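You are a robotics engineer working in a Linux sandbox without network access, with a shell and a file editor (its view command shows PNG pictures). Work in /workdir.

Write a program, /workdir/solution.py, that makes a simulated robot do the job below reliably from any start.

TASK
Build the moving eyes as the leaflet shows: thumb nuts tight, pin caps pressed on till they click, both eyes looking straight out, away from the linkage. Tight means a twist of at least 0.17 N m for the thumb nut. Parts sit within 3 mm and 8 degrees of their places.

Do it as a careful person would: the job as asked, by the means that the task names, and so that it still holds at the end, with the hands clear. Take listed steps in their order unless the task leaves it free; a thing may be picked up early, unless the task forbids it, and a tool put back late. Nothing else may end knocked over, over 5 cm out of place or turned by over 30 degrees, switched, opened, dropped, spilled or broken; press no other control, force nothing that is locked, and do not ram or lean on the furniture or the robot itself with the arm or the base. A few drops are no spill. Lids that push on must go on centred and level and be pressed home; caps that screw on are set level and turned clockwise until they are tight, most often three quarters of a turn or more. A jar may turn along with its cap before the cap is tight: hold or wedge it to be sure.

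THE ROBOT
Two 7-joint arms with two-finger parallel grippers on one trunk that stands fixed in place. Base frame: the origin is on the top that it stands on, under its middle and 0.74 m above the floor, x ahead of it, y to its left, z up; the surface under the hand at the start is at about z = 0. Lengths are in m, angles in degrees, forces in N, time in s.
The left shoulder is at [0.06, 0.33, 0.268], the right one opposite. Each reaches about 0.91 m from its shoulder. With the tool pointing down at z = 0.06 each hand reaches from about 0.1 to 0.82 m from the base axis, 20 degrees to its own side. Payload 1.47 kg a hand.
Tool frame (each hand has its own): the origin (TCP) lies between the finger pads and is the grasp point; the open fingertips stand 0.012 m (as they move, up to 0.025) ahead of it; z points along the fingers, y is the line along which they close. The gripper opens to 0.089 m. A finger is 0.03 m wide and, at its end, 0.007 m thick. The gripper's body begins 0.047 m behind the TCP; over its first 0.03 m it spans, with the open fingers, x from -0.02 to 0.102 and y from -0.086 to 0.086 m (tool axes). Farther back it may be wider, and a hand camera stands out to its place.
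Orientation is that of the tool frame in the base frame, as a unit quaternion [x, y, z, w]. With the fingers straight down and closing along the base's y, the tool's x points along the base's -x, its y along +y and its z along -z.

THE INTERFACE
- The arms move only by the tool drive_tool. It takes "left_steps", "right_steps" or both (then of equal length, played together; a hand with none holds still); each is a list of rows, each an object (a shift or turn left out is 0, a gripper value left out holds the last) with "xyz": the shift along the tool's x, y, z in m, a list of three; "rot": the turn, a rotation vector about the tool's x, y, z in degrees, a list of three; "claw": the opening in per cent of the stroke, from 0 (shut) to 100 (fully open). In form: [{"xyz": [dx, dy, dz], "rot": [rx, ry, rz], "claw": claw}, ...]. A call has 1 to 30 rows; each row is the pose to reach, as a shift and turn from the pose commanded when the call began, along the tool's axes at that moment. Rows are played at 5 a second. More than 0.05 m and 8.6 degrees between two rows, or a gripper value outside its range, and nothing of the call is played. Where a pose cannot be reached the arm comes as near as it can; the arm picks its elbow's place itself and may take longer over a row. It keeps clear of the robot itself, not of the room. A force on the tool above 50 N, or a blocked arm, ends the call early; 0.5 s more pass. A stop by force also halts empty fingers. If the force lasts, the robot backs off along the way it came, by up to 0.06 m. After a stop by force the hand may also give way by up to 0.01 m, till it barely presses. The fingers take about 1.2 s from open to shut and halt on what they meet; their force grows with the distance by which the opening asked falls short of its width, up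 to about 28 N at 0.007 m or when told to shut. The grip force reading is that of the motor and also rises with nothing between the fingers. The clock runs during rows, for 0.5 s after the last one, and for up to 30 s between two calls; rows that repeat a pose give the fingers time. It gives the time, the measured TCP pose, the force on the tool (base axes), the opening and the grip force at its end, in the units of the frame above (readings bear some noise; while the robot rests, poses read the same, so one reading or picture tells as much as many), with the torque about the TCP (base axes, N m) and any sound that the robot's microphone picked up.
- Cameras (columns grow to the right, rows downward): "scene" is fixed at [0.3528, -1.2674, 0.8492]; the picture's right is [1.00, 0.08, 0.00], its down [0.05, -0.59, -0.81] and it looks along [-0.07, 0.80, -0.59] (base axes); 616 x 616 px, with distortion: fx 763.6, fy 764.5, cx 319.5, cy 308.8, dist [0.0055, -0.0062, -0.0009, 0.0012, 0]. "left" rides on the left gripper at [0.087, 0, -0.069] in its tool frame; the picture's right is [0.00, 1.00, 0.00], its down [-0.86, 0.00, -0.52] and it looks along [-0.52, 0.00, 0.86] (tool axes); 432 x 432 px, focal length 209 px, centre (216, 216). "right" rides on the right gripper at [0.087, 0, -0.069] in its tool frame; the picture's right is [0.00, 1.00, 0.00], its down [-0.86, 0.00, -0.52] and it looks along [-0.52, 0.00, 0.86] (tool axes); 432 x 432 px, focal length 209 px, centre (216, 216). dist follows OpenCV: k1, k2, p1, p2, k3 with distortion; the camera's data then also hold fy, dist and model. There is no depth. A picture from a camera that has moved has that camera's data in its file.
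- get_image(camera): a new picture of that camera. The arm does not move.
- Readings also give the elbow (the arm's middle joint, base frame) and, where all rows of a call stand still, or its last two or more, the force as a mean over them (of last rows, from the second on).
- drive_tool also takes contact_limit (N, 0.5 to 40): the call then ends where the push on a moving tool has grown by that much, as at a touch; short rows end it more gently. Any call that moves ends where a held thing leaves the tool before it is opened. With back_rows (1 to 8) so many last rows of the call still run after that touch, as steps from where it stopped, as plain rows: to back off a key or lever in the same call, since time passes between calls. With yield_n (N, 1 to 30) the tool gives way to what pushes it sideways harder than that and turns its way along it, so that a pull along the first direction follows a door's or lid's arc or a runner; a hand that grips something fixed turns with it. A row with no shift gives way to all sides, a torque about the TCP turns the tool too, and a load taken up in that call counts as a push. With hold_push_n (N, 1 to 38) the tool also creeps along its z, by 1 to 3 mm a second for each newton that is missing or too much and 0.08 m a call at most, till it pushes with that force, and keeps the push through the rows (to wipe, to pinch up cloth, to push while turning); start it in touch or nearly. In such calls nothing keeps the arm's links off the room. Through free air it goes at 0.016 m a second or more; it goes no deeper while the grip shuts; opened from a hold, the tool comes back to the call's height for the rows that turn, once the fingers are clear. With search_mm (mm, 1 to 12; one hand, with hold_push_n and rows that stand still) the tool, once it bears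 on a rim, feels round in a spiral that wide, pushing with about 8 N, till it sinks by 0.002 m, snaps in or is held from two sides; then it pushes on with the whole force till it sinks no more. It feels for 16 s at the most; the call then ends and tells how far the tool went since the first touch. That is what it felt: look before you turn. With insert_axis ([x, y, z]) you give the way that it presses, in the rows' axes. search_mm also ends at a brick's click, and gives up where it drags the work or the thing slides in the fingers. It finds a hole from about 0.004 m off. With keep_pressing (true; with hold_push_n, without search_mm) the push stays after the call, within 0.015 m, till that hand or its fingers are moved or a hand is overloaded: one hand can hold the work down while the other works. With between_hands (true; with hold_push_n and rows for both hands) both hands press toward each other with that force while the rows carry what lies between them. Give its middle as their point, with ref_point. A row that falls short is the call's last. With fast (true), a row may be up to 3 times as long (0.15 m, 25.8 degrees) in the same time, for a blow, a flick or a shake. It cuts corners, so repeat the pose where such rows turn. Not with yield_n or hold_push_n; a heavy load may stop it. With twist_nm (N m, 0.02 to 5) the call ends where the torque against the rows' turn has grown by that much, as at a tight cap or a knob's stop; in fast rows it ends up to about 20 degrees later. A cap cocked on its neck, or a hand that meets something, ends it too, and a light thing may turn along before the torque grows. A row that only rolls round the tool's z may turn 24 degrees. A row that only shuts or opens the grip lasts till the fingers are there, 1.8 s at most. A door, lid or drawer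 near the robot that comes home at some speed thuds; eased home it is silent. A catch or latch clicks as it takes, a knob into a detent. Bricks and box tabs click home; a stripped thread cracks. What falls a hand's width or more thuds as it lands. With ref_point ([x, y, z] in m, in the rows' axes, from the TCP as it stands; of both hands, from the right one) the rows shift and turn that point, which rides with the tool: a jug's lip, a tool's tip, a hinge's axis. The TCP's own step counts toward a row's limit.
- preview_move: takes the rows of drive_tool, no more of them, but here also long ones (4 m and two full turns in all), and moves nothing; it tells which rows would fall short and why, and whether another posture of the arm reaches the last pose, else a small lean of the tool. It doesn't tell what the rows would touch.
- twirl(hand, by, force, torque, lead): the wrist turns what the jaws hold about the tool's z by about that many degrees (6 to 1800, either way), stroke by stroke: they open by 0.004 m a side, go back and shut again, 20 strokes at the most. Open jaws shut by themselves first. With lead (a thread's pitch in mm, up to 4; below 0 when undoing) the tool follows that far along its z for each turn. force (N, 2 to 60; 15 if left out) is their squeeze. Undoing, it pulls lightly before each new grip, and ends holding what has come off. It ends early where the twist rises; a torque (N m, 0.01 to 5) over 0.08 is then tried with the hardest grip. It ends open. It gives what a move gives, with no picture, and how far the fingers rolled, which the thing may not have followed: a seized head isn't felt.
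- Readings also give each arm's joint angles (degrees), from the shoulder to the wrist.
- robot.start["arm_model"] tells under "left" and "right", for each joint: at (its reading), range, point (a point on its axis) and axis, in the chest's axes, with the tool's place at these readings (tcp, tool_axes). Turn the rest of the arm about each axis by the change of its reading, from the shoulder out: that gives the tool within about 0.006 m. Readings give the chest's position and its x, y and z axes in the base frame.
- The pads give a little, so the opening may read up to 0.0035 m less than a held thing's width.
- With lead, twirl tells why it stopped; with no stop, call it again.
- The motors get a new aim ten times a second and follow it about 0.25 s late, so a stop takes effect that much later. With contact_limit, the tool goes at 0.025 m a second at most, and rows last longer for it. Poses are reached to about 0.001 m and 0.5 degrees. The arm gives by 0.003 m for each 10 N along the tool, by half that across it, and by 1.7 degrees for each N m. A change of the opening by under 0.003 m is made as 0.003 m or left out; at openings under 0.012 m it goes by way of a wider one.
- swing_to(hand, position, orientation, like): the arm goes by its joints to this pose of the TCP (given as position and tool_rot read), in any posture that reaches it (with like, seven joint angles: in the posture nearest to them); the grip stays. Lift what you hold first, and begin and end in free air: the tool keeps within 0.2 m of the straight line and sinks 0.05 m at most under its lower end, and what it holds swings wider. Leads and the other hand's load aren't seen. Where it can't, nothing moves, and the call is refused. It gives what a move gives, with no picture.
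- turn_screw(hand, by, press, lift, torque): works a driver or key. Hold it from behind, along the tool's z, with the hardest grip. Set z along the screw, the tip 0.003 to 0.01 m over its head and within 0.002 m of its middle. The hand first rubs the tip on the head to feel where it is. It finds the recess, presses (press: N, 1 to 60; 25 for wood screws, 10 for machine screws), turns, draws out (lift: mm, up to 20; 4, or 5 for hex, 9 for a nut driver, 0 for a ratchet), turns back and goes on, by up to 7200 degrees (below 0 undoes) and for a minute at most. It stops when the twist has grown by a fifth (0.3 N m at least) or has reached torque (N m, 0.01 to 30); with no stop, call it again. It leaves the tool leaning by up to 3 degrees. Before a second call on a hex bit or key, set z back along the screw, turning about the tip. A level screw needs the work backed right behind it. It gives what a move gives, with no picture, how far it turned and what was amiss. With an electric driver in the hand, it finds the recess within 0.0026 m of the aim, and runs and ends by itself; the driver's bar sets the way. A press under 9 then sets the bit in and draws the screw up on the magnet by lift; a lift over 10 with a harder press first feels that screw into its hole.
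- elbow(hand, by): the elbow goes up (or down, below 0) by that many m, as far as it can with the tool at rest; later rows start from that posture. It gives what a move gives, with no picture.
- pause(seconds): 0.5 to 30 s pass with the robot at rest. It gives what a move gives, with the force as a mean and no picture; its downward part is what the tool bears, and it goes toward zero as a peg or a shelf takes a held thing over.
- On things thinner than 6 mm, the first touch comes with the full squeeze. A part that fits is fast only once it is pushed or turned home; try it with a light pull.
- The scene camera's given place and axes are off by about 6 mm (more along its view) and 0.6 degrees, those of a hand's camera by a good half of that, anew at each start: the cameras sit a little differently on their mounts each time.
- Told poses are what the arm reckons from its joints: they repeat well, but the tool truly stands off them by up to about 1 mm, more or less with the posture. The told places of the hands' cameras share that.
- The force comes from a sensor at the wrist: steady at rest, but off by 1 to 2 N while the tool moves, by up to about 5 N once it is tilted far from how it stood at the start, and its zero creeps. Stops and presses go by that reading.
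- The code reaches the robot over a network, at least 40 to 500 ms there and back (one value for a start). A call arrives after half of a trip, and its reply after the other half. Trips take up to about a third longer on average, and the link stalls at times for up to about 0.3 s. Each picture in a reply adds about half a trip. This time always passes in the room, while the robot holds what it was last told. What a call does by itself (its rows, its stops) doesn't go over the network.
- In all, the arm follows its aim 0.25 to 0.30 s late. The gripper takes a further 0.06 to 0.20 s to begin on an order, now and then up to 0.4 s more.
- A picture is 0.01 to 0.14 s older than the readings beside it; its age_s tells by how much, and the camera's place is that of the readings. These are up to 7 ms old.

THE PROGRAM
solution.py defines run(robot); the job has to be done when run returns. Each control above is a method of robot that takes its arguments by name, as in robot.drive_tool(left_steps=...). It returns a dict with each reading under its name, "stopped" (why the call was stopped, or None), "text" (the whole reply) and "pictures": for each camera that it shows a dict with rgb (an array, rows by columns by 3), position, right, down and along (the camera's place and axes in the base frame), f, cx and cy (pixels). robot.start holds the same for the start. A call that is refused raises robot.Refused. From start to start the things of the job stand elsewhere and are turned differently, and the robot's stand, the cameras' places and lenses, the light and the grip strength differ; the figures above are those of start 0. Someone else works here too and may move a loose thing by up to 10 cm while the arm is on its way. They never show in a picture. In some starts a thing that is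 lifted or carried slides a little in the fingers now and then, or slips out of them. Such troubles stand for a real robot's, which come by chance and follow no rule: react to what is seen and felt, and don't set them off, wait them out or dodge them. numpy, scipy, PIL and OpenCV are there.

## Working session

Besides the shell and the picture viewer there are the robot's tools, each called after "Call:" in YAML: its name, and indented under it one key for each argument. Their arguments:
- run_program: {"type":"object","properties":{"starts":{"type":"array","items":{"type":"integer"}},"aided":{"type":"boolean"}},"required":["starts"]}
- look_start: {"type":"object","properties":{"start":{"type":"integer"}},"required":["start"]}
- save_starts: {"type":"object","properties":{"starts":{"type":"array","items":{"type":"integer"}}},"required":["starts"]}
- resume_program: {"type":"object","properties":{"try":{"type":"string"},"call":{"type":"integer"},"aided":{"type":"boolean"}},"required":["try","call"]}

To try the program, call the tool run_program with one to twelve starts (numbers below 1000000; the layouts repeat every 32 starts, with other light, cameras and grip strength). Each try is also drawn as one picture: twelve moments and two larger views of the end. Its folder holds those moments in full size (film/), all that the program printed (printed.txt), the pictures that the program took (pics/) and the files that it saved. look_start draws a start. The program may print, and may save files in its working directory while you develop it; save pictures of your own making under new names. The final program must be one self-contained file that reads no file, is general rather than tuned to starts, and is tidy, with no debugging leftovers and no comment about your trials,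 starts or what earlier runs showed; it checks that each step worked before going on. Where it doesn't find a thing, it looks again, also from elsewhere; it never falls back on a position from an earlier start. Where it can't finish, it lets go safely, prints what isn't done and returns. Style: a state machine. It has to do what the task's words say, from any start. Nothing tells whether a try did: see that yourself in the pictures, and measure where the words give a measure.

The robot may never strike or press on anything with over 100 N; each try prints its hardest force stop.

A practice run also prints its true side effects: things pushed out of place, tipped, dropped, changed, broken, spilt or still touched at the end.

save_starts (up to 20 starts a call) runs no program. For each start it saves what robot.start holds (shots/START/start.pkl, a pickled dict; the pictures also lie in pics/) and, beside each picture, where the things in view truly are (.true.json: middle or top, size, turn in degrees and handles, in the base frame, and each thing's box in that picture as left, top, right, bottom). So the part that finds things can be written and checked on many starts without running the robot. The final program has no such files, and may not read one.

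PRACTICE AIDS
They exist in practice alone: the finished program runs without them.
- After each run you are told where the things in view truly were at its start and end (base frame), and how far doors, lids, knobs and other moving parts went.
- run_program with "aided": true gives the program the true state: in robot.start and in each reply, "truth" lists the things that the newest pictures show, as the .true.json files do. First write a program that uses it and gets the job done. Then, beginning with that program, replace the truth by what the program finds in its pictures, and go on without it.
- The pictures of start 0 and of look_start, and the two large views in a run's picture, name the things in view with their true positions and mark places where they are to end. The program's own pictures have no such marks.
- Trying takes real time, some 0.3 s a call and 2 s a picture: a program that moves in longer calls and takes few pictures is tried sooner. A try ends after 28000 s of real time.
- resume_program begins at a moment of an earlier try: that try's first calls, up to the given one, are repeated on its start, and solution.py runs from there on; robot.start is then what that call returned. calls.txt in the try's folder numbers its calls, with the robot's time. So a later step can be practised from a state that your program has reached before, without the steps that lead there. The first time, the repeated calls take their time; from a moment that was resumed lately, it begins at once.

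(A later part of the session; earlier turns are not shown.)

```bash
cd /workdir && ls && wc -l src/* && cat build.sh mk.sh pm.py
```

```text
__pycache__
build.sh
d1.py
d10.py
d11.py
d12.py
d13.py
d14.py
d15.py
d16.py
d17.py
d18.py
d19.py
d2.py
d20.py
d21.py
d22.py
d23.py
d3.py
d4.py
d5.py
d6.py
d7.py
d8.py
d9.py
dev.py
e1.py
e2.py
e3.py
e4.py
e5.py
e6.py
e7.py
e8.py
err.py
ev.py
fake.py
ins.py
k.py
lib0.py
m1.py
m2.py
m3.py
m4.py
m5.py
mk.sh
mkexp.py
pics
pm.py
quiet.txt
rec.py
rec_job.py
rec_plain.py
runs
shots
show.py
solution.py
src
start0
tile.py
tmp
truth.py
x1.py
xlib.py
    98 src/a_base.py
    87 src/b_arm.py
   162 src/c_shapes.py
   151 src/d_models.py
   225 src/e_vision.py
    62 src/f_room.py
   110 src/g_rig.py
   200 src/h_motion.py
    89 src/i_find.py
   141 src/j_table.py
   141 src/k_bench.py
   261 src/l_plan.py
   502 src/m_job.py
  2229 total
cd /workdir; cat src/*.py > k.py
cd /workdir; cat src/*.py > k.py; cat k.py rec.py "$@" > solution.py; python3 -m py_compile solution.py
def sub(path, old, new, count=1):
    p='/workdir/src/'+path+'.py'; s=open(p).read()
    assert s.count(old)>=1, ('missing',path,old[:60])
    assert count!=1 or s.count(old)==1, ('many',path,old[:60])
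    open(p,'w').write(s.replace(old,new))
def between(path, start, end, new):
    p='/workdir/src/'+path+'.py'; s=open(p).read()
    assert s.count(start)==1, ('start',path,start,s.count(start))
    a=s.index(start); b=s.index(end,a+1) if end else len(s)
    open(p,'w').write(s[:a]+new+s[b:])
```

```bash
cd /workdir && cat src/a_base.py src/b_arm.py src/c_shapes.py
```

```text
"""Builds the eye mechanism of the leaflet with a two-armed robot."""
import contextlib
import dataclasses
import enum
import functools
import itertools
import math

import cv2
import numpy as np
from scipy import ndimage
from scipy.optimize import least_squares
from scipy.spatial import ConvexHull
from scipy.spatial.transform import Rotation

MM = 0.001
HANDS = ("left", "right")
UP = np.array([0.0, 0.0, 1.0])


# ---------------------------------------------------------------- poses (4 x 4 matrices)

def unit(v):
    v = np.asarray(v, float)
    return v / max(np.linalg.norm(v), 1e-12)


def wrap(angle, period=360.0):
    """The angle in degrees, brought within half a period of zero."""
    return (angle + period / 2) % period - period / 2


def rotation(vector):
    """The matrix of a rotation vector in radians."""
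    return cv2.Rodrigues(np.asarray(vector, float))[0]


def pose(position=(0, 0, 0), axes=None):
    T = np.eye(4)
    T[:3, 3] = position
    if axes is not None:
        T[:3, :3] = axes
    return T


def flat(x=0.0, y=0.0, z=0.0, yaw=0.0):
    """An upright pose, turned by yaw degrees."""
    return pose((x, y, z), rotation(UP * math.radians(yaw)))


def turned(x=0.0, y=0.0, z=0.0):
    """A pure turn by a rotation vector in degrees."""
    return pose(axes=rotation(np.radians([x, y, z])))


def inverse(T):
    return pose(-T[:3, :3].T @ T[:3, 3], T[:3, :3].T)


def carry(T, points):
    return np.asarray(points, float) @ T[:3, :3].T + T[:3, 3]


def raised(T, height):
    return flat(z=height) @ T


def yaw_of(T):
    return math.degrees(math.atan2(T[1, 0], T[0, 0]))


def tilt_of(T):
    return math.degrees(math.acos(np.clip(T[2, 2], -1, 1)))


def difference(A, B):
    """Shift (m) and rotation vector (degrees) from A to B, in the axes of A."""
    D = inverse(A) @ B
    return D[:3, 3], Rotation.from_matrix(D[:3, :3]).as_rotvec(degrees=True)


def apart(A, B):
    """Distance (m) and angle (degrees) between two poses."""
    shift, turn = difference(A, B)
    return float(np.linalg.norm(shift)), float(np.linalg.norm(turn))


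def nudge(step):
    """The pose of a small step: three shifts, then a rotation vector in radians."""
    return pose(step[:3], rotation(step[3:]))


DOWN = pose(axes=np.diag([-1.0, 1.0, -1.0]))


def downward(x, y, z, yaw=0.0):
    """A tool pose with the fingers straight down; the hand's camera looks toward yaw."""
    return flat(x, y, z, yaw) @ DOWN


# ---------------------------------------------------------------- arm kinematics

POLE = (np.array([[-0.018, 0, 0.11], [-0.034, 0, 0.15], [-0.05, 0, 0.19], [-0.064, 0, 0.24], [-0.074, 0, 0.29],
                  [-0.08, 0, 0.34], [-0.09, 0, 0.42], [-0.1, 0, 0.5], [-0.11, 0, 0.58]]),
        np.array([0.022, 0.025, 0.028, 0.03, 0.03, 0.03, 0.03, 0.03, 0.03]))


def gap_between(first, second):
    """The least gap between two sets of spheres, each given as (centres, radii)."""
    distances = np.linalg.norm(first[0][:, None] - second[0][None], axis=2)
    return float((distances - first[1][:, None] - second[1][None]).min())


class Kinematics:
    """One arm's joint chain, from the model that the robot tells."""

    def __init__(self, model, chest):
        self.reading = np.array(model["at"], float)
        self.limits = np.array(model["range"], float)
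        self.points = carry(chest, model["point"])
        self.axes = np.array([unit(a) for a in model["axis"]]) @ chest[:3, :3].T
        axes = Rotation.from_matrix(np.array(model["tool_axes"]).T).as_matrix()
        self.tool = chest @ pose(model["tcp"], axes)
        self.shoulder = self.points[0]
        self.sense = float(np.sign(self.axes[0][2]))

    def chain(self, joints):
        """The tool's pose and each joint's point and axis at these angles."""
        T, points, axes = np.eye(4), [], []
        for point, axis, angle in zip(self.points, self.axes, np.radians(joints - self.reading)):
            points.append(T[:3, :3] @ point + T[:3, 3])
            axes.append(T[:3, :3] @ axis)
            R = rotation(axis * angle)
            T = T @ pose(point - R @ point, R)
        return T @ self.tool, np.array(points), np.array(axes)

    def polar(self, point):
        """Distance and bearing (degrees) of a point from the arm's base."""
        dx, dy = np.asarray(point)[:2] - self.shoulder[:2]
        return math.hypot(dx, dy), math.degrees(math.atan2(dy, dx))

    def solve(self, target):
        """Joint angles for a tool pose with the elbow upright; None out of reach."""
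        bearing = self.polar(carry(target, (0, 0, -0.25)))[1]
        joints = np.array([bearing * self.sense, 15, 0, 115, 0, 50, 0.0])
        T, _, axes = self.chain(joints)
        joints[6] = math.degrees(math.atan2(np.cross(T[:3, 0], target[:3, 0]) @ axes[6], T[:3, 0] @ target[:3, 0]))
        joints = self.track(joints, target, free=(0, 1, 3, 4, 5, 6), steps=25)
        if joints is not None:
            joints[6] = wrap(joints[6])
        return joints

    def track(self, joints, target, free=range(7), steps=8):
        """The joint angles that reach a pose by the least motion; None out of reach."""
        joints, free = np.array(joints, float), list(free)
        for _ in range(steps):
            T, points, axes = self.chain(joints)
            turn = cv2.Rodrigues(target[:3, :3] @ T[:3, :3].T)[0][:, 0]
            error = np.r_[target[:3, 3] - T[:3, 3], 0.3 * turn]
            if np.abs(error).max() < MM:
                return joints
            J = np.hstack([np.cross(axes, T[:3, 3] - points), 0.3 * axes])[free].T
            step = np.degrees(J.T @ np.linalg.solve(J @ J.T + 1e-4 * np.eye(6), error))
            joints[free] += step * min(1.0, 25 / np.abs(step).max())
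        return None

    def slack(self, joints):
        """Degrees left to a stretched elbow or to a limit of any joint but the last."""
        room = np.minimum(joints - self.limits[:, 0], self.limits[:, 1] - joints)
        return min(room[:6].min(), joints[3] - 24)

    def spheres(self, joints):
        """The arm as two sets of spheres: base to elbow, and forearm to fingertips."""
        T, p, axes = self.chain(joints)
        foot, shoulder, elbow, wrist = self.shoulder * [1, 1, 0], p[0], p[3], p[4]
        bend = wrist + axes[4] * ((elbow - wrist) @ axes[4])
        inner = [(foot + UP * z, 0.055) for z in (0.02, 0.08, 0.14, 0.2)]
        inner += [(shoulder, 0.065), (shoulder + 0.055 * axes[1], 0.055), (elbow, 0.085)]
        inner += [(shoulder + k * (p[2] - shoulder), 0.06) for k in (0.3, 0.55, 0.8)]
        outer = [(bend + k * (wrist - bend), 0.055) for k in (0.2, 0.4, 0.6, 0.8)] + [(wrist, 0.07)]
        hand = (((0, 0, -0.25), 0.05), ((0, 0, -0.19), 0.047), ((0, 0, -0.13), 0.055), ((0, 0.035, -0.06), 0.04),
                ((0, -0.035, -0.06), 0.04), ((0, 0, -0.02), 0.033), ((0, 0, 0.008), 0.025),
                ((0.094, 0, -0.084), 0.027), ((-0.045, 0, -0.1), 0.028))
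        outer += [(carry(T, point), radius) for point, radius in hand]
        return [(np.array([c for c, _ in part]), np.array([r for _, r in part])) for part in (inner, outer)]


# ---------------------------------------------------------------- shapes (sizes in mm)

EDGE_SPACING = 1.37 * MM


def circle(x, y, radius, sides=24):
    a = np.arange(sides) * 2 * np.pi / sides
    return np.c_[x + radius * np.cos(a), y + radius * np.sin(a)]


def rectangle(x0, x1, y0, y1, corner=0.0):
    if not corner:
        return np.array([[x0, y0], [x1, y0], [x1, y1], [x0, y1]], float)
    c = corner
    return np.array([[x0 + c, y0], [x1 - c, y0], [x1, y0 + c], [x1, y1 - c],
                     [x1 - c, y1], [x0 + c, y1], [x0, y1 - c], [x0, y0 + c]], float)


def level(outline, z):
    return np.c_[outline, np.full(len(outline), float(z))] * MM


def edge(a, b, normal, other, weight=1.0, sharp=True):
    """Samples along an edge between two faces: point, step, both normals, weight, sharpness."""
    count = max(1, math.ceil(np.linalg.norm(b - a) / EDGE_SPACING))
    step = (b - a) / count
    points = a + (np.arange(count)[:, None] + 0.5) * step
    return np.c_[points, np.tile(np.r_[step, normal, other, weight, sharp], (count, 1))]


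def mark(ring, normal=UP, weight=1.0):
    """A closed line drawn on a face, as the rim of a hole."""
    return np.vstack([edge(a, b, normal, normal, weight) for a, b in zip(ring, np.roll(ring, -1, 0))])


class Solid:
    """A convex solid: its corners, the planes of its faces, and samples of the edges that a camera can see."""
    corners = planes = None
    edges = np.zeros((0, 14))

    def wire(self, spacing):
        """Points along the lines where two faces meet."""
        faces = abs(self.corners @ self.planes[:, :3].T - self.planes[:, 3]) < 0.01 * MM
        lines = [(self.corners[i], self.corners[j]) for i, j in itertools.combinations(range(len(faces)), 2)
                 if (faces[i] & faces[j]).sum() > 1]
        inner = [np.linspace(a, b, math.ceil(np.linalg.norm(b - a) / spacing) + 1)[1:-1] for a, b in lines]
        return np.vstack([self.corners, *inner])


class Prism(Solid):
    """A convex upright prism; top, side and foot weigh how well those edges show."""

    def __init__(self, outline, z0, z1, top=1.0, side=1.0, foot=0.6):
        low, high = level(outline, z0), level(outline, z1)
        along = np.roll(low, -1, 0) - low
        normals = np.cross(along, UP) / np.linalg.norm(along, axis=1)[:, None]
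        self.corners = np.vstack([low, high])
        self.planes = np.vstack([np.c_[normals, (normals * low).sum(1)], [*UP, z1 * MM], [*-UP, -z0 * MM]])
        edges = []
        for i, normal in enumerate(normals):
            j = (i + 1) % len(low)
            edges += [edge(high[i], high[j], normal, UP, top), edge(low[i], low[j], normal, -UP, foot),
                      edge(low[j], high[j], normal, normals[j], side, normal @ normals[j] < 0.5)]
        self.edges = np.vstack(edges)


def box(x0, x1, y0, y1, z0, z1, corner=0.0, **weights):
    return Prism(rectangle(x0, x1, y0, y1, corner), z0, z1, **weights)


def cylinder(x, y, radius, z0, z1, **weights):
    return Prism(circle(x, y, radius, 32 if radius > 5 else 12), z0, z1, **weights)


class Hull(Solid):
    """The convex hull of some points; none of its edges are looked for."""

    def __init__(self, points):
        self.corners = np.array(points, float) * MM
        self.planes = np.unique(ConvexHull(self.corners).equations.round(6), axis=0) * [1, 1, 1, -1]


class RoundedBox(Hull):
    """A box with rounded edges, which show only where they form its outline."""

    def __init__(self, low, high, radius):
        middle, half = np.add(low, high) / 2, np.subtract(high, low) / 2 - radius
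        lines = []
        for (u, v, along), angle in itertools.product((np.roll(np.eye(3), k, 0) for k in range(3)), range(15, 360, 30)):
            before, out, after = (math.cos(a) * u + math.sin(a) * v for a in np.radians([angle - 15, angle, angle + 15]))
            centre = middle + np.sign(out) * half + 1.02 * radius * out
            lines.append((centre - along * half, centre + along * half, before, after))
        super().__init__([end for line in lines for end in line[:2]])
        self.edges = np.vstack([edge(a * MM, b * MM, before, after, sharp=False) for a, b, before, after in lines])


class Ball(Hull):
    """A sphere about the z axis, cut off flat at z = 0."""

    def __init__(self, height, radius):
        super().__init__(np.vstack([level(circle(0, 0, radius * math.cos(a), 14), max(0.0, height + radius * math.sin(a)))
                                    for a in np.radians([-45, -22, 0, 22, 45, 67, 85])]) / MM)
        self.centre, self.radius = UP * height * MM, radius * MM

    def limb(self, eye):
        """Edge samples on the outline as it is seen from the eye."""
        sight = eye - self.centre
        toward, sine = unit(sight), min(self.radius / np.linalg.norm(sight), 0.99)
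        u = unit(np.cross(toward, [0.3, 0.5, 0.1]))
        v = np.cross(toward, u)
        a = np.arange(72)[:, None] * np.pi / 36
        radius = self.radius * math.sqrt(1 - sine ** 2)
        points = self.centre + toward * self.radius * sine + radius * (np.cos(a) * u + np.sin(a) * v)
        steps = radius * np.pi / 36 * (np.cos(a) * v - np.sin(a) * u)
        samples = np.c_[points, steps, np.tile(np.r_[toward, -toward, 1, 1], (72, 1))]
        return samples[points[:, 2] > MM]


class Shape:
    """A rigid thing made of convex solids, with the edges that a camera can see."""

    def __init__(self, solids, marks=()):
        self.solids = solids
        edges = np.vstack([s.edges for s in solids] + list(marks))
        self.edges = edges[edges[:, 12] > 0]
        self.corners = np.vstack([s.corners for s in solids])
        self.spheres = []
        for solid in solids:
            centre = (solid.corners.min(0) + solid.corners.max(0)) / 2
            self.spheres.append((centre, np.linalg.norm(solid.corners - centre, axis=1).max()))

    def samples(self, eye):
        """The edge samples that face the eye (given in the shape's frame)."""
        return np.vstack([self.edges] + [s.limb(eye) for s in self.solids if isinstance(s, Ball)])

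    def facing(self, samples, eye):
        sight = eye - samples[:, :3]
        first, second = (sight * samples[:, 6:9]).sum(1) > 0, (sight * samples[:, 9:12]).sum(1) > 0
        return np.where(samples[:, 13] > 0, first | second, first ^ second)

    def hides(self, eye, points, margin):
        """Which points lie behind or within the solids, grown by the margin."""
        rays = points - eye
        units = rays / np.linalg.norm(rays, axis=1)[:, None]
        hidden = np.zeros(len(points), bool)
        for solid, (centre, radius) in zip(self.solids, self.spheres):
            offset = centre - eye
            near = np.flatnonzero(offset @ offset - (units @ offset) ** 2 < (radius + 2 * abs(margin)) ** 2)
            if len(near):
                room = solid.planes[:, 3] + margin - solid.planes[:, :3] @ eye
                speed = rays[near] @ solid.planes[:, :3].T + 1e-12
                when = room / speed
                enter = np.where(speed < 0, when, 0).max(1)
                leave = np.where(speed > 0, when, 1).min(1)
                hidden[near] |= enter < np.minimum(leave, 1)
        return hidden

    def distance(self, points):
        """How far each point lies outside the shape (a lower bound; below 0 inside)."""
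        return np.min([(points @ s.planes[:, :3].T - s.planes[:, 3]).max(1) for s in self.solids], axis=0)
```

```bash
cd /workdir && cat src/d_models.py src/e_vision.py
```

```text
# ---------------------------------------------------------------- the hand and the foot of the camera pole

POLE_FOOT = (Shape([cylinder(-3, 0, 54, 0, 42), box(-40, 45, -30, 30, 42, 72), box(-110, 70, -25, 25, 72, 96)]), np.eye(4))


def finger_reach(width):
    """How far the fingertips stand ahead of the TCP at an opening."""
    return float(np.interp(width, np.array([0, 15, 28, 40, 60, 75, 89]) * MM,
                           np.array([24.4, 25.2, 25.0, 24.1, 21.2, 17.5, 12.3]) * MM))


def slab(half, outline):
    """The hull of an outline in the tool's y and z, so thick to each side."""
    return Hull([(x, y, z) for x in (-half, half) for y, z in outline])


@functools.lru_cache(maxsize=None)
def finger_shape(width):
    """The fingers and their links in the tool's frame, at an opening in mm."""
    tip, inner, knee = finger_reach(width * MM) / MM, width / 2, (52 + 0.42 * width, -35 - 0.33 * width)
    parts = ((16, rectangle(inner - 0.3, inner + 7.3, tip - 41, tip + 0.5)),
             (9, rectangle(inner, inner + 14, tip - 42, tip - 10)),
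             (14.5, [(inner, tip - 39), (inner + 16, tip - 39), (inner + 16, tip - 50), (30, -52), (8, -52)]),
             (10, [(inner + 15, tip - 41), (inner + 28, tip - 54), (inner + 15, tip - 62)]),
             (8, [(inner + 28, tip - 54), knee, (52, -52 - 0.4 * width), (inner + 15, tip - 62)]))
    return Shape([slab(half, np.array(outline) * (side, 1)) for half, outline in parts for side in (1, -1)])


@functools.lru_cache(maxsize=None)
def hand_points(width):
    """Points all over the edges of the gripper, its camera and the wrist, in the tool's frame."""
    solids = [Prism(rectangle(-24, 24, -51, 51, 9), -75, -46), Prism(rectangle(-29, 29, -52, 52, 10), -90, -75),
              Prism(rectangle(-37, 37, -52, 52, 16), -160, -90), Prism(circle(0, 0, 47, 12), -295, -160),
              box(72, 115, -18, 18, -105, -60), box(30, 90, -7, 7, -135, -90), box(-58, -28, -20, 20, -125, -78)]
    return np.vstack([solid.wire(10 * MM) for solid in solids] + [solid.wire(6 * MM) for solid in finger_shape(width).solids])


# ---------------------------------------------------------------- the kit (sizes in mm)

PLATE_TOP = 9
PIVOTS = ((-72.5, -56.5), (7.5, -56.5))
STUDS = ((85.5, 8.5), (85.5, 68.5))
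CRADLE = (61.5, 38.5)
SHAFT_X, CRANK_THROW, LEVER_HALF = -24, 13, 22.5


def plate_shape():
    top, walls = PLATE_TOP, ((20, 23, 21, 56), (20, 43, 21, 24), (20, 43, 53, 56),
                             (100, 103, 21, 56), (76.5, 103, 21, 24), (76.5, 103, 53, 56))
    return Shape([box(-112.5, 112.5, -86.5, 86.5, 4, top, side=0.3, foot=0.2), box(-95.3, 30.4, -18.45, -6.6, top, 27),
                  box(-104.6, -32.9, 43.8, 79.4, top, 27, top=0.5, side=0.3, foot=0.3),
                  *(box(*wall, top, 16.3, top=0.6, side=0.3, foot=0.3) for wall in walls),
                  *(cylinder(*pivot, 3, top, 43.5, top=0.5, foot=0.3) for pivot in PIVOTS),
                  *(cylinder(*stud, 3, top, 46.5, top=0.5, foot=0.3) for stud in STUDS)])


def pin(x, z0, z1):
    return cylinder(x, 0, 2.45, z0, z1 - 0.7, foot=0.4)


def hole(x, radius, z):
    return mark(level(circle(x, 0, radius, 16), z))


def bar(spacing, width, radius, *extras):
    """A flat bar with a hole at each end."""
    half = (spacing + width) / 2
    return Shape([box(-half, half, -width / 2, width / 2, 0, 8, corner=2), *extras],
                 [hole(side * spacing / 2, radius, 8) for side in (1, -1)])


def eye_ring(x, radius):
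    return mark(np.insert(circle(0, 14.3, radius), 0, x, axis=1) * MM, np.array([1.0, 0, 0]), 1.5)


@dataclasses.dataclass(eq=False)
class Kind:
    """A kind of part, upright in a frame at the middle of its foot."""
    name: str
    count: int
    shape: Shape
    paint: tuple            # its two tints, and its least and most lightness, against the table's
    width: float            # between the fingers
    tips: float             # height of the fingertips over its foot
    entry: float            # how far it goes down over its pins or into its seat
    like: tuple = (0,)      # turns after which it is the same
    round: bool = False     # it can be gripped from any side
    holds: tuple = (0,)     # where along x it can be gripped
    proud: float = 0.0      # how far over its place it stops until it is screwed or pressed home

    @property
    def height(self):
        return self.shape.corners[:, 2].max()

    @property
    def radius(self):
        return np.linalg.norm(self.shape.corners[:, :2], axis=1).max()


ANY_TURN = tuple(range(0, 360, 15))
PLATE = plate_shape()
MOTOR = Kind("gear motor", 1, Shape([
    RoundedBox((-38, -14, 0), (8, 14, 22.2), 2.5), RoundedBox((8, -13.9, 0), (37.9, 13.9, 22), 2.6),
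    cylinder(SHAFT_X, 0, 9, 21, 24.2, top=0.5, side=0, foot=0),
    box(SHAFT_X - 4, SHAFT_X + 4, -2.6, 2.6, 24.2, 32.5, top=2, side=1.5, foot=1)]), (0.07, 0.26, -0.5, 0.8), 28, 9.5, 7.5, holds=(-4,))
STRAP = Kind("motor strap", 1, bar(60, 18, 3.7), (0, -0.01, -0.3, 1.5), 18, 1.8, 16, like=(0, 180))
NUT = Kind("thumb nut", 2, Shape([cylinder(0, 0, 12.45, 4.8, 13.2), cylinder(0, 0, 6, 0, 4.8, top=0, side=0, foot=0)],
                                 [hole(0, 3, 13.2)]), (0.11, 0.4, -0.9, 1.2), 24.8, 4.5, 8, like=ANY_TURN, round=True, proud=4.3)
SPACER = Kind("spacer", 2, Shape([cylinder(0, 0, 9, 0, 18)], [hole(0, 3.9, 18)]), (0.01, 0.04, -0.1, 0.9), 18, 5, 35, like=ANY_TURN, round=True)
LEVER = Kind("eye lever", 2, Shape([box(-31.5, 31.5, -9, 9, 0, 10, corner=2.5), box(-29.5, -15.5, -7, 7, 10, 19),
                                    pin(LEVER_HALF, 10, 26)]), (-0.14, -0.28, -0.6, 0.4), 18, 1.8, 17, holds=(-8,))
CRANK = Kind("crank wheel", 1, Shape([cylinder(0, 0, 19, 0, 11.8), pin(CRANK_THROW, 11.8, 28)]), (0.32, 0.4, -0.5, 0.5), 38, 1.8, 9, round=True)
TIE = Kind("tie bar", 1, bar(80, 16, 3.2, pin(0, 8, 24)), (0.38, 0.24, -0.6, 0.4), 16, 1.8, 16, like=(0, 180))
LINK = Kind("link", 1, bar(79.2, 14, 3.1), (-0.27, 0.08, -0.5, 0.4), 14, 1.8, 16, like=(0, 180), holds=(20, -20))
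CAP = Kind("pin cap", 4, Shape([cylinder(0, 0, 6.95, 0, 11, top=0.5), cylinder(0, 0, 5.1, 11, 13, side=0, foot=0)]),
           (0, 0, -1.5, -0.15), 14, 6, 8, like=ANY_TURN, round=True, proud=1.8)
EYE = Kind("eyeball", 2, Shape([Ball(14.3, 20)], [eye_ring(17.1, 10.9), eye_ring(19.8, 4.65)]), (0.01, 0.05, 0.05, 0.9), 40, 6, 9, round=True)
KINDS = (MOTOR, STRAP, NUT, SPACER, LEVER, CRANK, TIE, LINK, CAP, EYE)


@dataclasses.dataclass(eq=False)
class Step:
    """A part's place: on one point, or across two, each given as (what bears it, x, y) in that thing's frame."""
    name: str
    kind: Kind
    z: float
    points: list
    turn: float = 0.0       # against what bears it


STEPS = (
    Step("motor", MOTOR, 9, [("plate", *CRADLE)]),
    Step("strap", STRAP, 31, [("plate", *stud) for stud in STUDS]),
    Step("first nut", NUT, 39, [("plate", *STUDS[0])]),
    Step("second nut", NUT, 39, [("plate", *STUDS[1])]),
    Step("first spacer", SPACER, 9, [("plate", *PIVOTS[0])]),
    Step("second spacer", SPACER, 9, [("plate", *PIVOTS[1])]),
    Step("first lever", LEVER, 27, [("plate", PIVOTS[0][0], PIVOTS[0][1] + LEVER_HALF)], 90),
    Step("second lever", LEVER, 27, [("plate", PIVOTS[1][0], PIVOTS[1][1] + LEVER_HALF)], 90),
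    Step("crank", CRANK, 33, [("motor", SHAFT_X, 0)], -90),
    Step("tie bar", TIE, 37, [("first lever", LEVER_HALF, 0), ("second lever", LEVER_HALF, 0)]),
    Step("link", LINK, 45, [("tie bar", 0, 0), ("crank", CRANK_THROW, 0)]),
    Step("first lever's cap", CAP, 45.3, [("first lever", LEVER_HALF, 0)]),
    Step("second lever's cap", CAP, 45.3, [("second lever", LEVER_HALF, 0)]),
    Step("tie bar's cap", CAP, 53.3, [("tie bar", 0, 0)]),
    Step("crank's cap", CAP, 53.3, [("crank", CRANK_THROW, 0)]),
    Step("first eye", EYE, 37, [("first lever", -LEVER_HALF, 0)], 180),
    Step("second eye", EYE, 37, [("second lever", -LEVER_HALF, 0)], 180),
)


# ---------------------------------------------------------------- pictures and edge fitting

GRIPPER_ROW = 352
EDGE_CONTRAST = 0.035


def grown(mask, pixels):
    disc = cv2.getStructuringElement(cv2.MORPH_ELLIPSE, (2 * pixels + 1,) * 2)
    return cv2.dilate(mask.astype(np.uint8), disc) > 0


class View:
    """A picture from a hand camera, with the camera's pose and what the fingers hide."""

    def __init__(self, picture, hand, tool, mount, width, robot):
        self.rgb = picture["rgb"]
        self.f, self.centre = picture["f"], np.array([picture["cx"], picture["cy"]]) - 0.5
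        self.hand, self.tool, self.mount, self.width, self.robot = hand, tool, mount, width, robot
        red, green, blue = np.log(self.rgb.astype(np.float32) + 20).transpose(2, 0, 1)
        light = cv2.GaussianBlur((red + green + blue) / 3, (0, 0), 0.6)
        tints = cv2.GaussianBlur(np.dstack([0.6 * (red - green), 0.6 * ((red + green) / 2 - blue)]), (0, 0), 0.8)
        self.colour = np.dstack([light, tints])

    @property
    def camera(self):
        return self.tool @ self.mount

    @property
    def eye(self):
        return self.camera[:3, 3]

    def pixels(self, local):
        """Pixels of points in the camera's frame."""
        return self.centre + self.f * local[..., :2] / np.maximum(local[..., 2:], 1e-3)

    def project(self, points):
        return self.pixels(carry(inverse(self.camera), points))

    def rays(self, pixels):
        xy = (np.asarray(pixels, float) - self.centre) / self.f
        return np.concatenate([xy, np.ones_like(xy[..., :1])], -1) @ self.camera[:3, :3].T

    def on_level(self, pixels, z):
        rays = self.rays(pixels)
        return self.eye + rays * ((z - self.eye[2]) / np.minimum(rays[..., 2:], -1e-3))

    def inside(self, pixels, border=3):
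        u, v = pixels[..., 0], pixels[..., 1]
        return (u > border) & (v > border) & (u < self.rgb.shape[1] - 1 - border) & (v < GRIPPER_ROW)

    def sample(self, image, pixels):
        pixels = np.asarray(pixels, np.float32)
        rows = pixels.reshape(-1, pixels.shape[-2], 2)
        values = cv2.remap(image, rows, None, cv2.INTER_LINEAR, borderMode=cv2.BORDER_REPLICATE)
        return values.reshape(pixels.shape[:-1] + image.shape[2:])

    def slopes(self):
        """Per pixel, the colour gradient's square: along columns less along rows, mixed term, and sum."""
        dx = cv2.Sobel(self.colour, cv2.CV_32F, 1, 0, scale=1 / 8)
        dy = cv2.Sobel(self.colour, cv2.CV_32F, 0, 1, scale=1 / 8)
        return np.dstack([(dx * dx - dy * dy).sum(2), 2 * (dx * dy).sum(2), (dx * dx + dy * dy).sum(2)])

    def grain(self):
        """Per pixel, the edge's direction as cosine and sine of twice its angle, scaled by its clearness."""
        slopes = cv2.GaussianBlur(self.slopes, (0, 0), 0.8)
        return slopes[..., :2] / (slopes[..., 2:] + EDGE_CONTRAST ** 2)

    def cover(self, shape, T, grow=0):
        """A mask of the pixels that a shape covers, grown by so many pixels."""
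        mask = np.zeros(self.rgb.shape[:2], np.uint8)
        for solid in shape.solids:
            local = carry(inverse(self.camera) @ T, solid.corners)
            if local[:, 2].min() < 0.01:
                front, back = local[local[:, 2] > 0.01], local[local[:, 2] <= 0.01]
                cuts = [a + (b - a) * (a[2] - 0.01) / (a[2] - b[2]) for a in front for b in back]
                local = np.vstack([front, *cuts])
            if len(local):
                cv2.fillConvexPoly(mask, cv2.convexHull(np.round(self.pixels(local) * 4).astype(np.int32)), 1, shift=2)
        return grown(mask, grow)

    def blocked(self):
        """A mask of the pixels that the robot itself may cover."""
        rows, columns = np.mgrid[:self.rgb.shape[0]:2, :self.rgb.shape[1]:2]
        rays = self.rays(np.dstack([columns, rows]))
        rays /= np.linalg.norm(rays, axis=2, keepdims=True)
        offsets = self.robot[0] - self.eye
        along = rays @ offsets.T
        hit = ((along > 0) & ((offsets ** 2).sum(1) - along ** 2 < (self.robot[1] + 4 * MM) ** 2)).any(2)
        mask = cv2.resize((hit | (rows >= GRIPPER_ROW)).astype(np.uint8), self.rgb.shape[1::-1], interpolation=cv2.INTER_NEAREST)
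        return (mask > 0) | self.cover(finger_shape(round(self.width / MM)), self.tool, 3) | self.cover(*POLE_FOOT, 2)

    def unhidden(self, points, others=()):
        """Which points are in the picture and not behind the fingers or the other (shape, pose)s."""
        seen = self.inside(self.project(points))
        for shape, T in [(finger_shape(round(self.width / MM)), self.tool), *others]:
            back = inverse(T)
            if seen.any():
                seen[seen] = ~shape.hides(carry(back, self.eye), carry(back, points[seen]), 0.3 * MM)
        return seen


def visible_edges(view, shape, T, others=()):
    """The edge samples of a shape at pose T that show in a view."""
    eye = carry(inverse(T), view.eye)
    samples = shape.samples(eye)
    samples = samples[shape.facing(samples, eye)]
    samples = samples[view.unhidden(carry(T, samples[:, :3]), others)]
    return samples[~shape.hides(eye, samples[:, :3], -0.12 * MM)]


def edge_geometry(view, samples, T):
    """Camera-frame points, pixels, unit normals in the picture and weights of edge samples."""
    to_camera = inverse(view.camera) @ T
    local = carry(to_camera, samples[:, :3])
    pixels = view.pixels(local)
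    along = view.pixels(local + samples[:, 3:6] @ to_camera[:3, :3].T) - pixels
    length = np.linalg.norm(along, axis=1) + 1e-9
    normals = np.c_[-along[:, 1], along[:, 0]] / length[:, None]
    return local, pixels, normals, samples[:, 12] * np.minimum(length / 3, 1.0)


def edge_profiles(view, samples, T, reach):
    """Looks across each edge, so many pixels far, for the picture's edges.

    Returns per sample a row of offsets in pixels, how clearly an edge shows at each (0 to 1),
    the offset's rates by a step of the shape and by a step of the camera, and a weight.
    """
    local, pixels, normals, weights = edge_geometry(view, samples, T)
    offsets = np.arange(-reach - 1.0, reach + 1.01, 0.5)
    across = pixels[:, None] + offsets[:, None] * normals[:, None]
    aside = np.c_[normals[:, 1], -normals[:, 0]][:, None]
    profile = sum(view.sample(view.colour, across + k * aside) for k in (-1, 0, 1)) / 3
    slope = np.linalg.norm(profile[:, 2:] - profile[:, :-2], axis=2)
    before, here, after = slope[:, :-2], slope[:, 1:-1], slope[:, 2:]
    clear = here ** 2 / (here ** 2 + EDGE_CONTRAST ** 2) * ((here >= before) & (here > after))
    found = offsets[2:-2] + np.clip(0.25 * (before - after) / np.minimum(before - 2 * here + after, -1e-9), -0.25, 0.25)
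    rate = np.c_[normals, -(normals * local[:, :2]).sum(1) / local[:, 2]] * (view.f / local[:, 2:])
    own = rate @ (inverse(view.camera) @ T)[:3, :3]
    return found, clear, np.c_[own, np.cross(samples[:, :3], own)], -np.c_[rate, np.cross(local, rate)], weights


def match_edges(view, samples, T, reach):
    """As edge_profiles, with only the likeliest edge for each sample."""
    found, clear, *rest = edge_profiles(view, samples, T, reach)
    pick = np.arange(len(found)), (clear * np.exp(-(found / (reach + 0.5)) ** 2)).argmax(1)
    return found[pick], clear[pick], *rest


def robust(offsets, reach):
    return 1 / (1 + (offsets / max(0.45, 0.3 * reach)) ** 2) ** 2


def spread(x, y, z, roll, pitch, yaw):
    """Standard deviations of a pose, from mm and degrees."""
    return np.r_[np.array([x, y, z]) * MM, np.radians([roll, pitch, yaw])]


def step_between(A, B):
    shift, turn = difference(A, B)
    return np.r_[shift, np.radians(turn)]


def best_shift(views, samples, T, sigma, prior):
    """The small level shift at which the most edges coincide with the picture's; it tells close, parallel edges apart."""
    ticks = np.linspace(-2.5, 2.5, 15) * min(np.linalg.norm(view.eye - T[:3, 3]) / view.f for view in views)
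    shifts = np.array(list(itertools.product(ticks, ticks)))
    scores = -0.5 * (((shifts + step_between(prior, T)[:2]) / sigma[:2]) ** 2).sum(1)
    bins = np.arange(-4, 4.1, 0.25)
    for view, seen in zip(views, samples):
        if len(seen):
            found, clear, J, _, weights = edge_profiles(view, seen[::1 + len(seen) // 500], T, 4)
            table = (clear[..., None] * np.exp(-((found[..., None] - bins) / 0.7) ** 2)).max(1)
            index = np.clip(np.round((shifts @ J[:, :2].T - bins[0]) / 0.25), 0, len(bins) - 1).astype(int)
            scores += table[np.arange(len(table)), index] @ weights
    return flat(*shifts[scores.argmax()])


def fit(views, shape, guess, sigma, others=(), prior=None):
    """Refines a pose by the edges in the views; returns it and the share of edges found."""
    T, prior, support = guess, guess if prior is None else prior, 0.0
    for count, reach in enumerate((4, 3, 2, 1.5, 1.5, 1.5)):
        if count in (0, 3):
            samples = [visible_edges(view, shape, T, others) for view in views]
        if count == 3:
            T = T @ best_shift(views, samples, T, sigma, prior)
        normal = np.diag(1 / sigma ** 2)
        pull = -normal @ step_between(prior, T)
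        found = total = 0.0
        for view, seen in zip(views, samples):
            if len(seen):
                offsets, clear, J, _, weights = match_edges(view, seen, T, reach)
                w = weights * clear * robust(offsets, reach)
                normal += (J.T * w) @ J
                pull += (J.T * w) @ offsets
                found += (weights * clear * np.exp(-(offsets / 1.2) ** 2)).sum()
                total += weights.sum()
        T = T @ nudge(np.linalg.solve(normal, pull))
        support = found / (total + 1.0)
    return T, support


def sweep(views, shape, T, span, step, turns=(0,), others=()):
    """Tries a pose at level shifts within a span and at some turns; returns the best and its score."""
    ticks = np.arange(-round(span / step), round(span / step) + 1) * step
    shifts = np.array([(x, y, 0) for x in ticks for y in ticks])
    best = T, -1.0
    for turn in turns:
        posed = flat(*T[:3, 3], turn) @ pose(axes=T[:3, :3])
        scores, total = np.zeros(len(shifts)), 3.0
        for view in views:
            samples = visible_edges(view, shape, posed, others)
            samples = samples[::1 + len(samples) // 400]
            if len(samples):
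                local, _, (nx, ny), weights = (part.T if k == 2 else part for k, part in enumerate(edge_geometry(view, samples, posed)))
                grain = view.sample(view.grain, view.pixels(local + (shifts @ view.camera[:3, :3])[:, None]))
                scores += grain[..., 0] @ (weights * (nx * nx - ny * ny)) + grain[..., 1] @ (weights * 2 * nx * ny)
                total += weights.sum()
        if scores.max() / total > best[1]:
            best = pose(shifts[scores.argmax()]) @ posed, scores.max() / total
    return best
```

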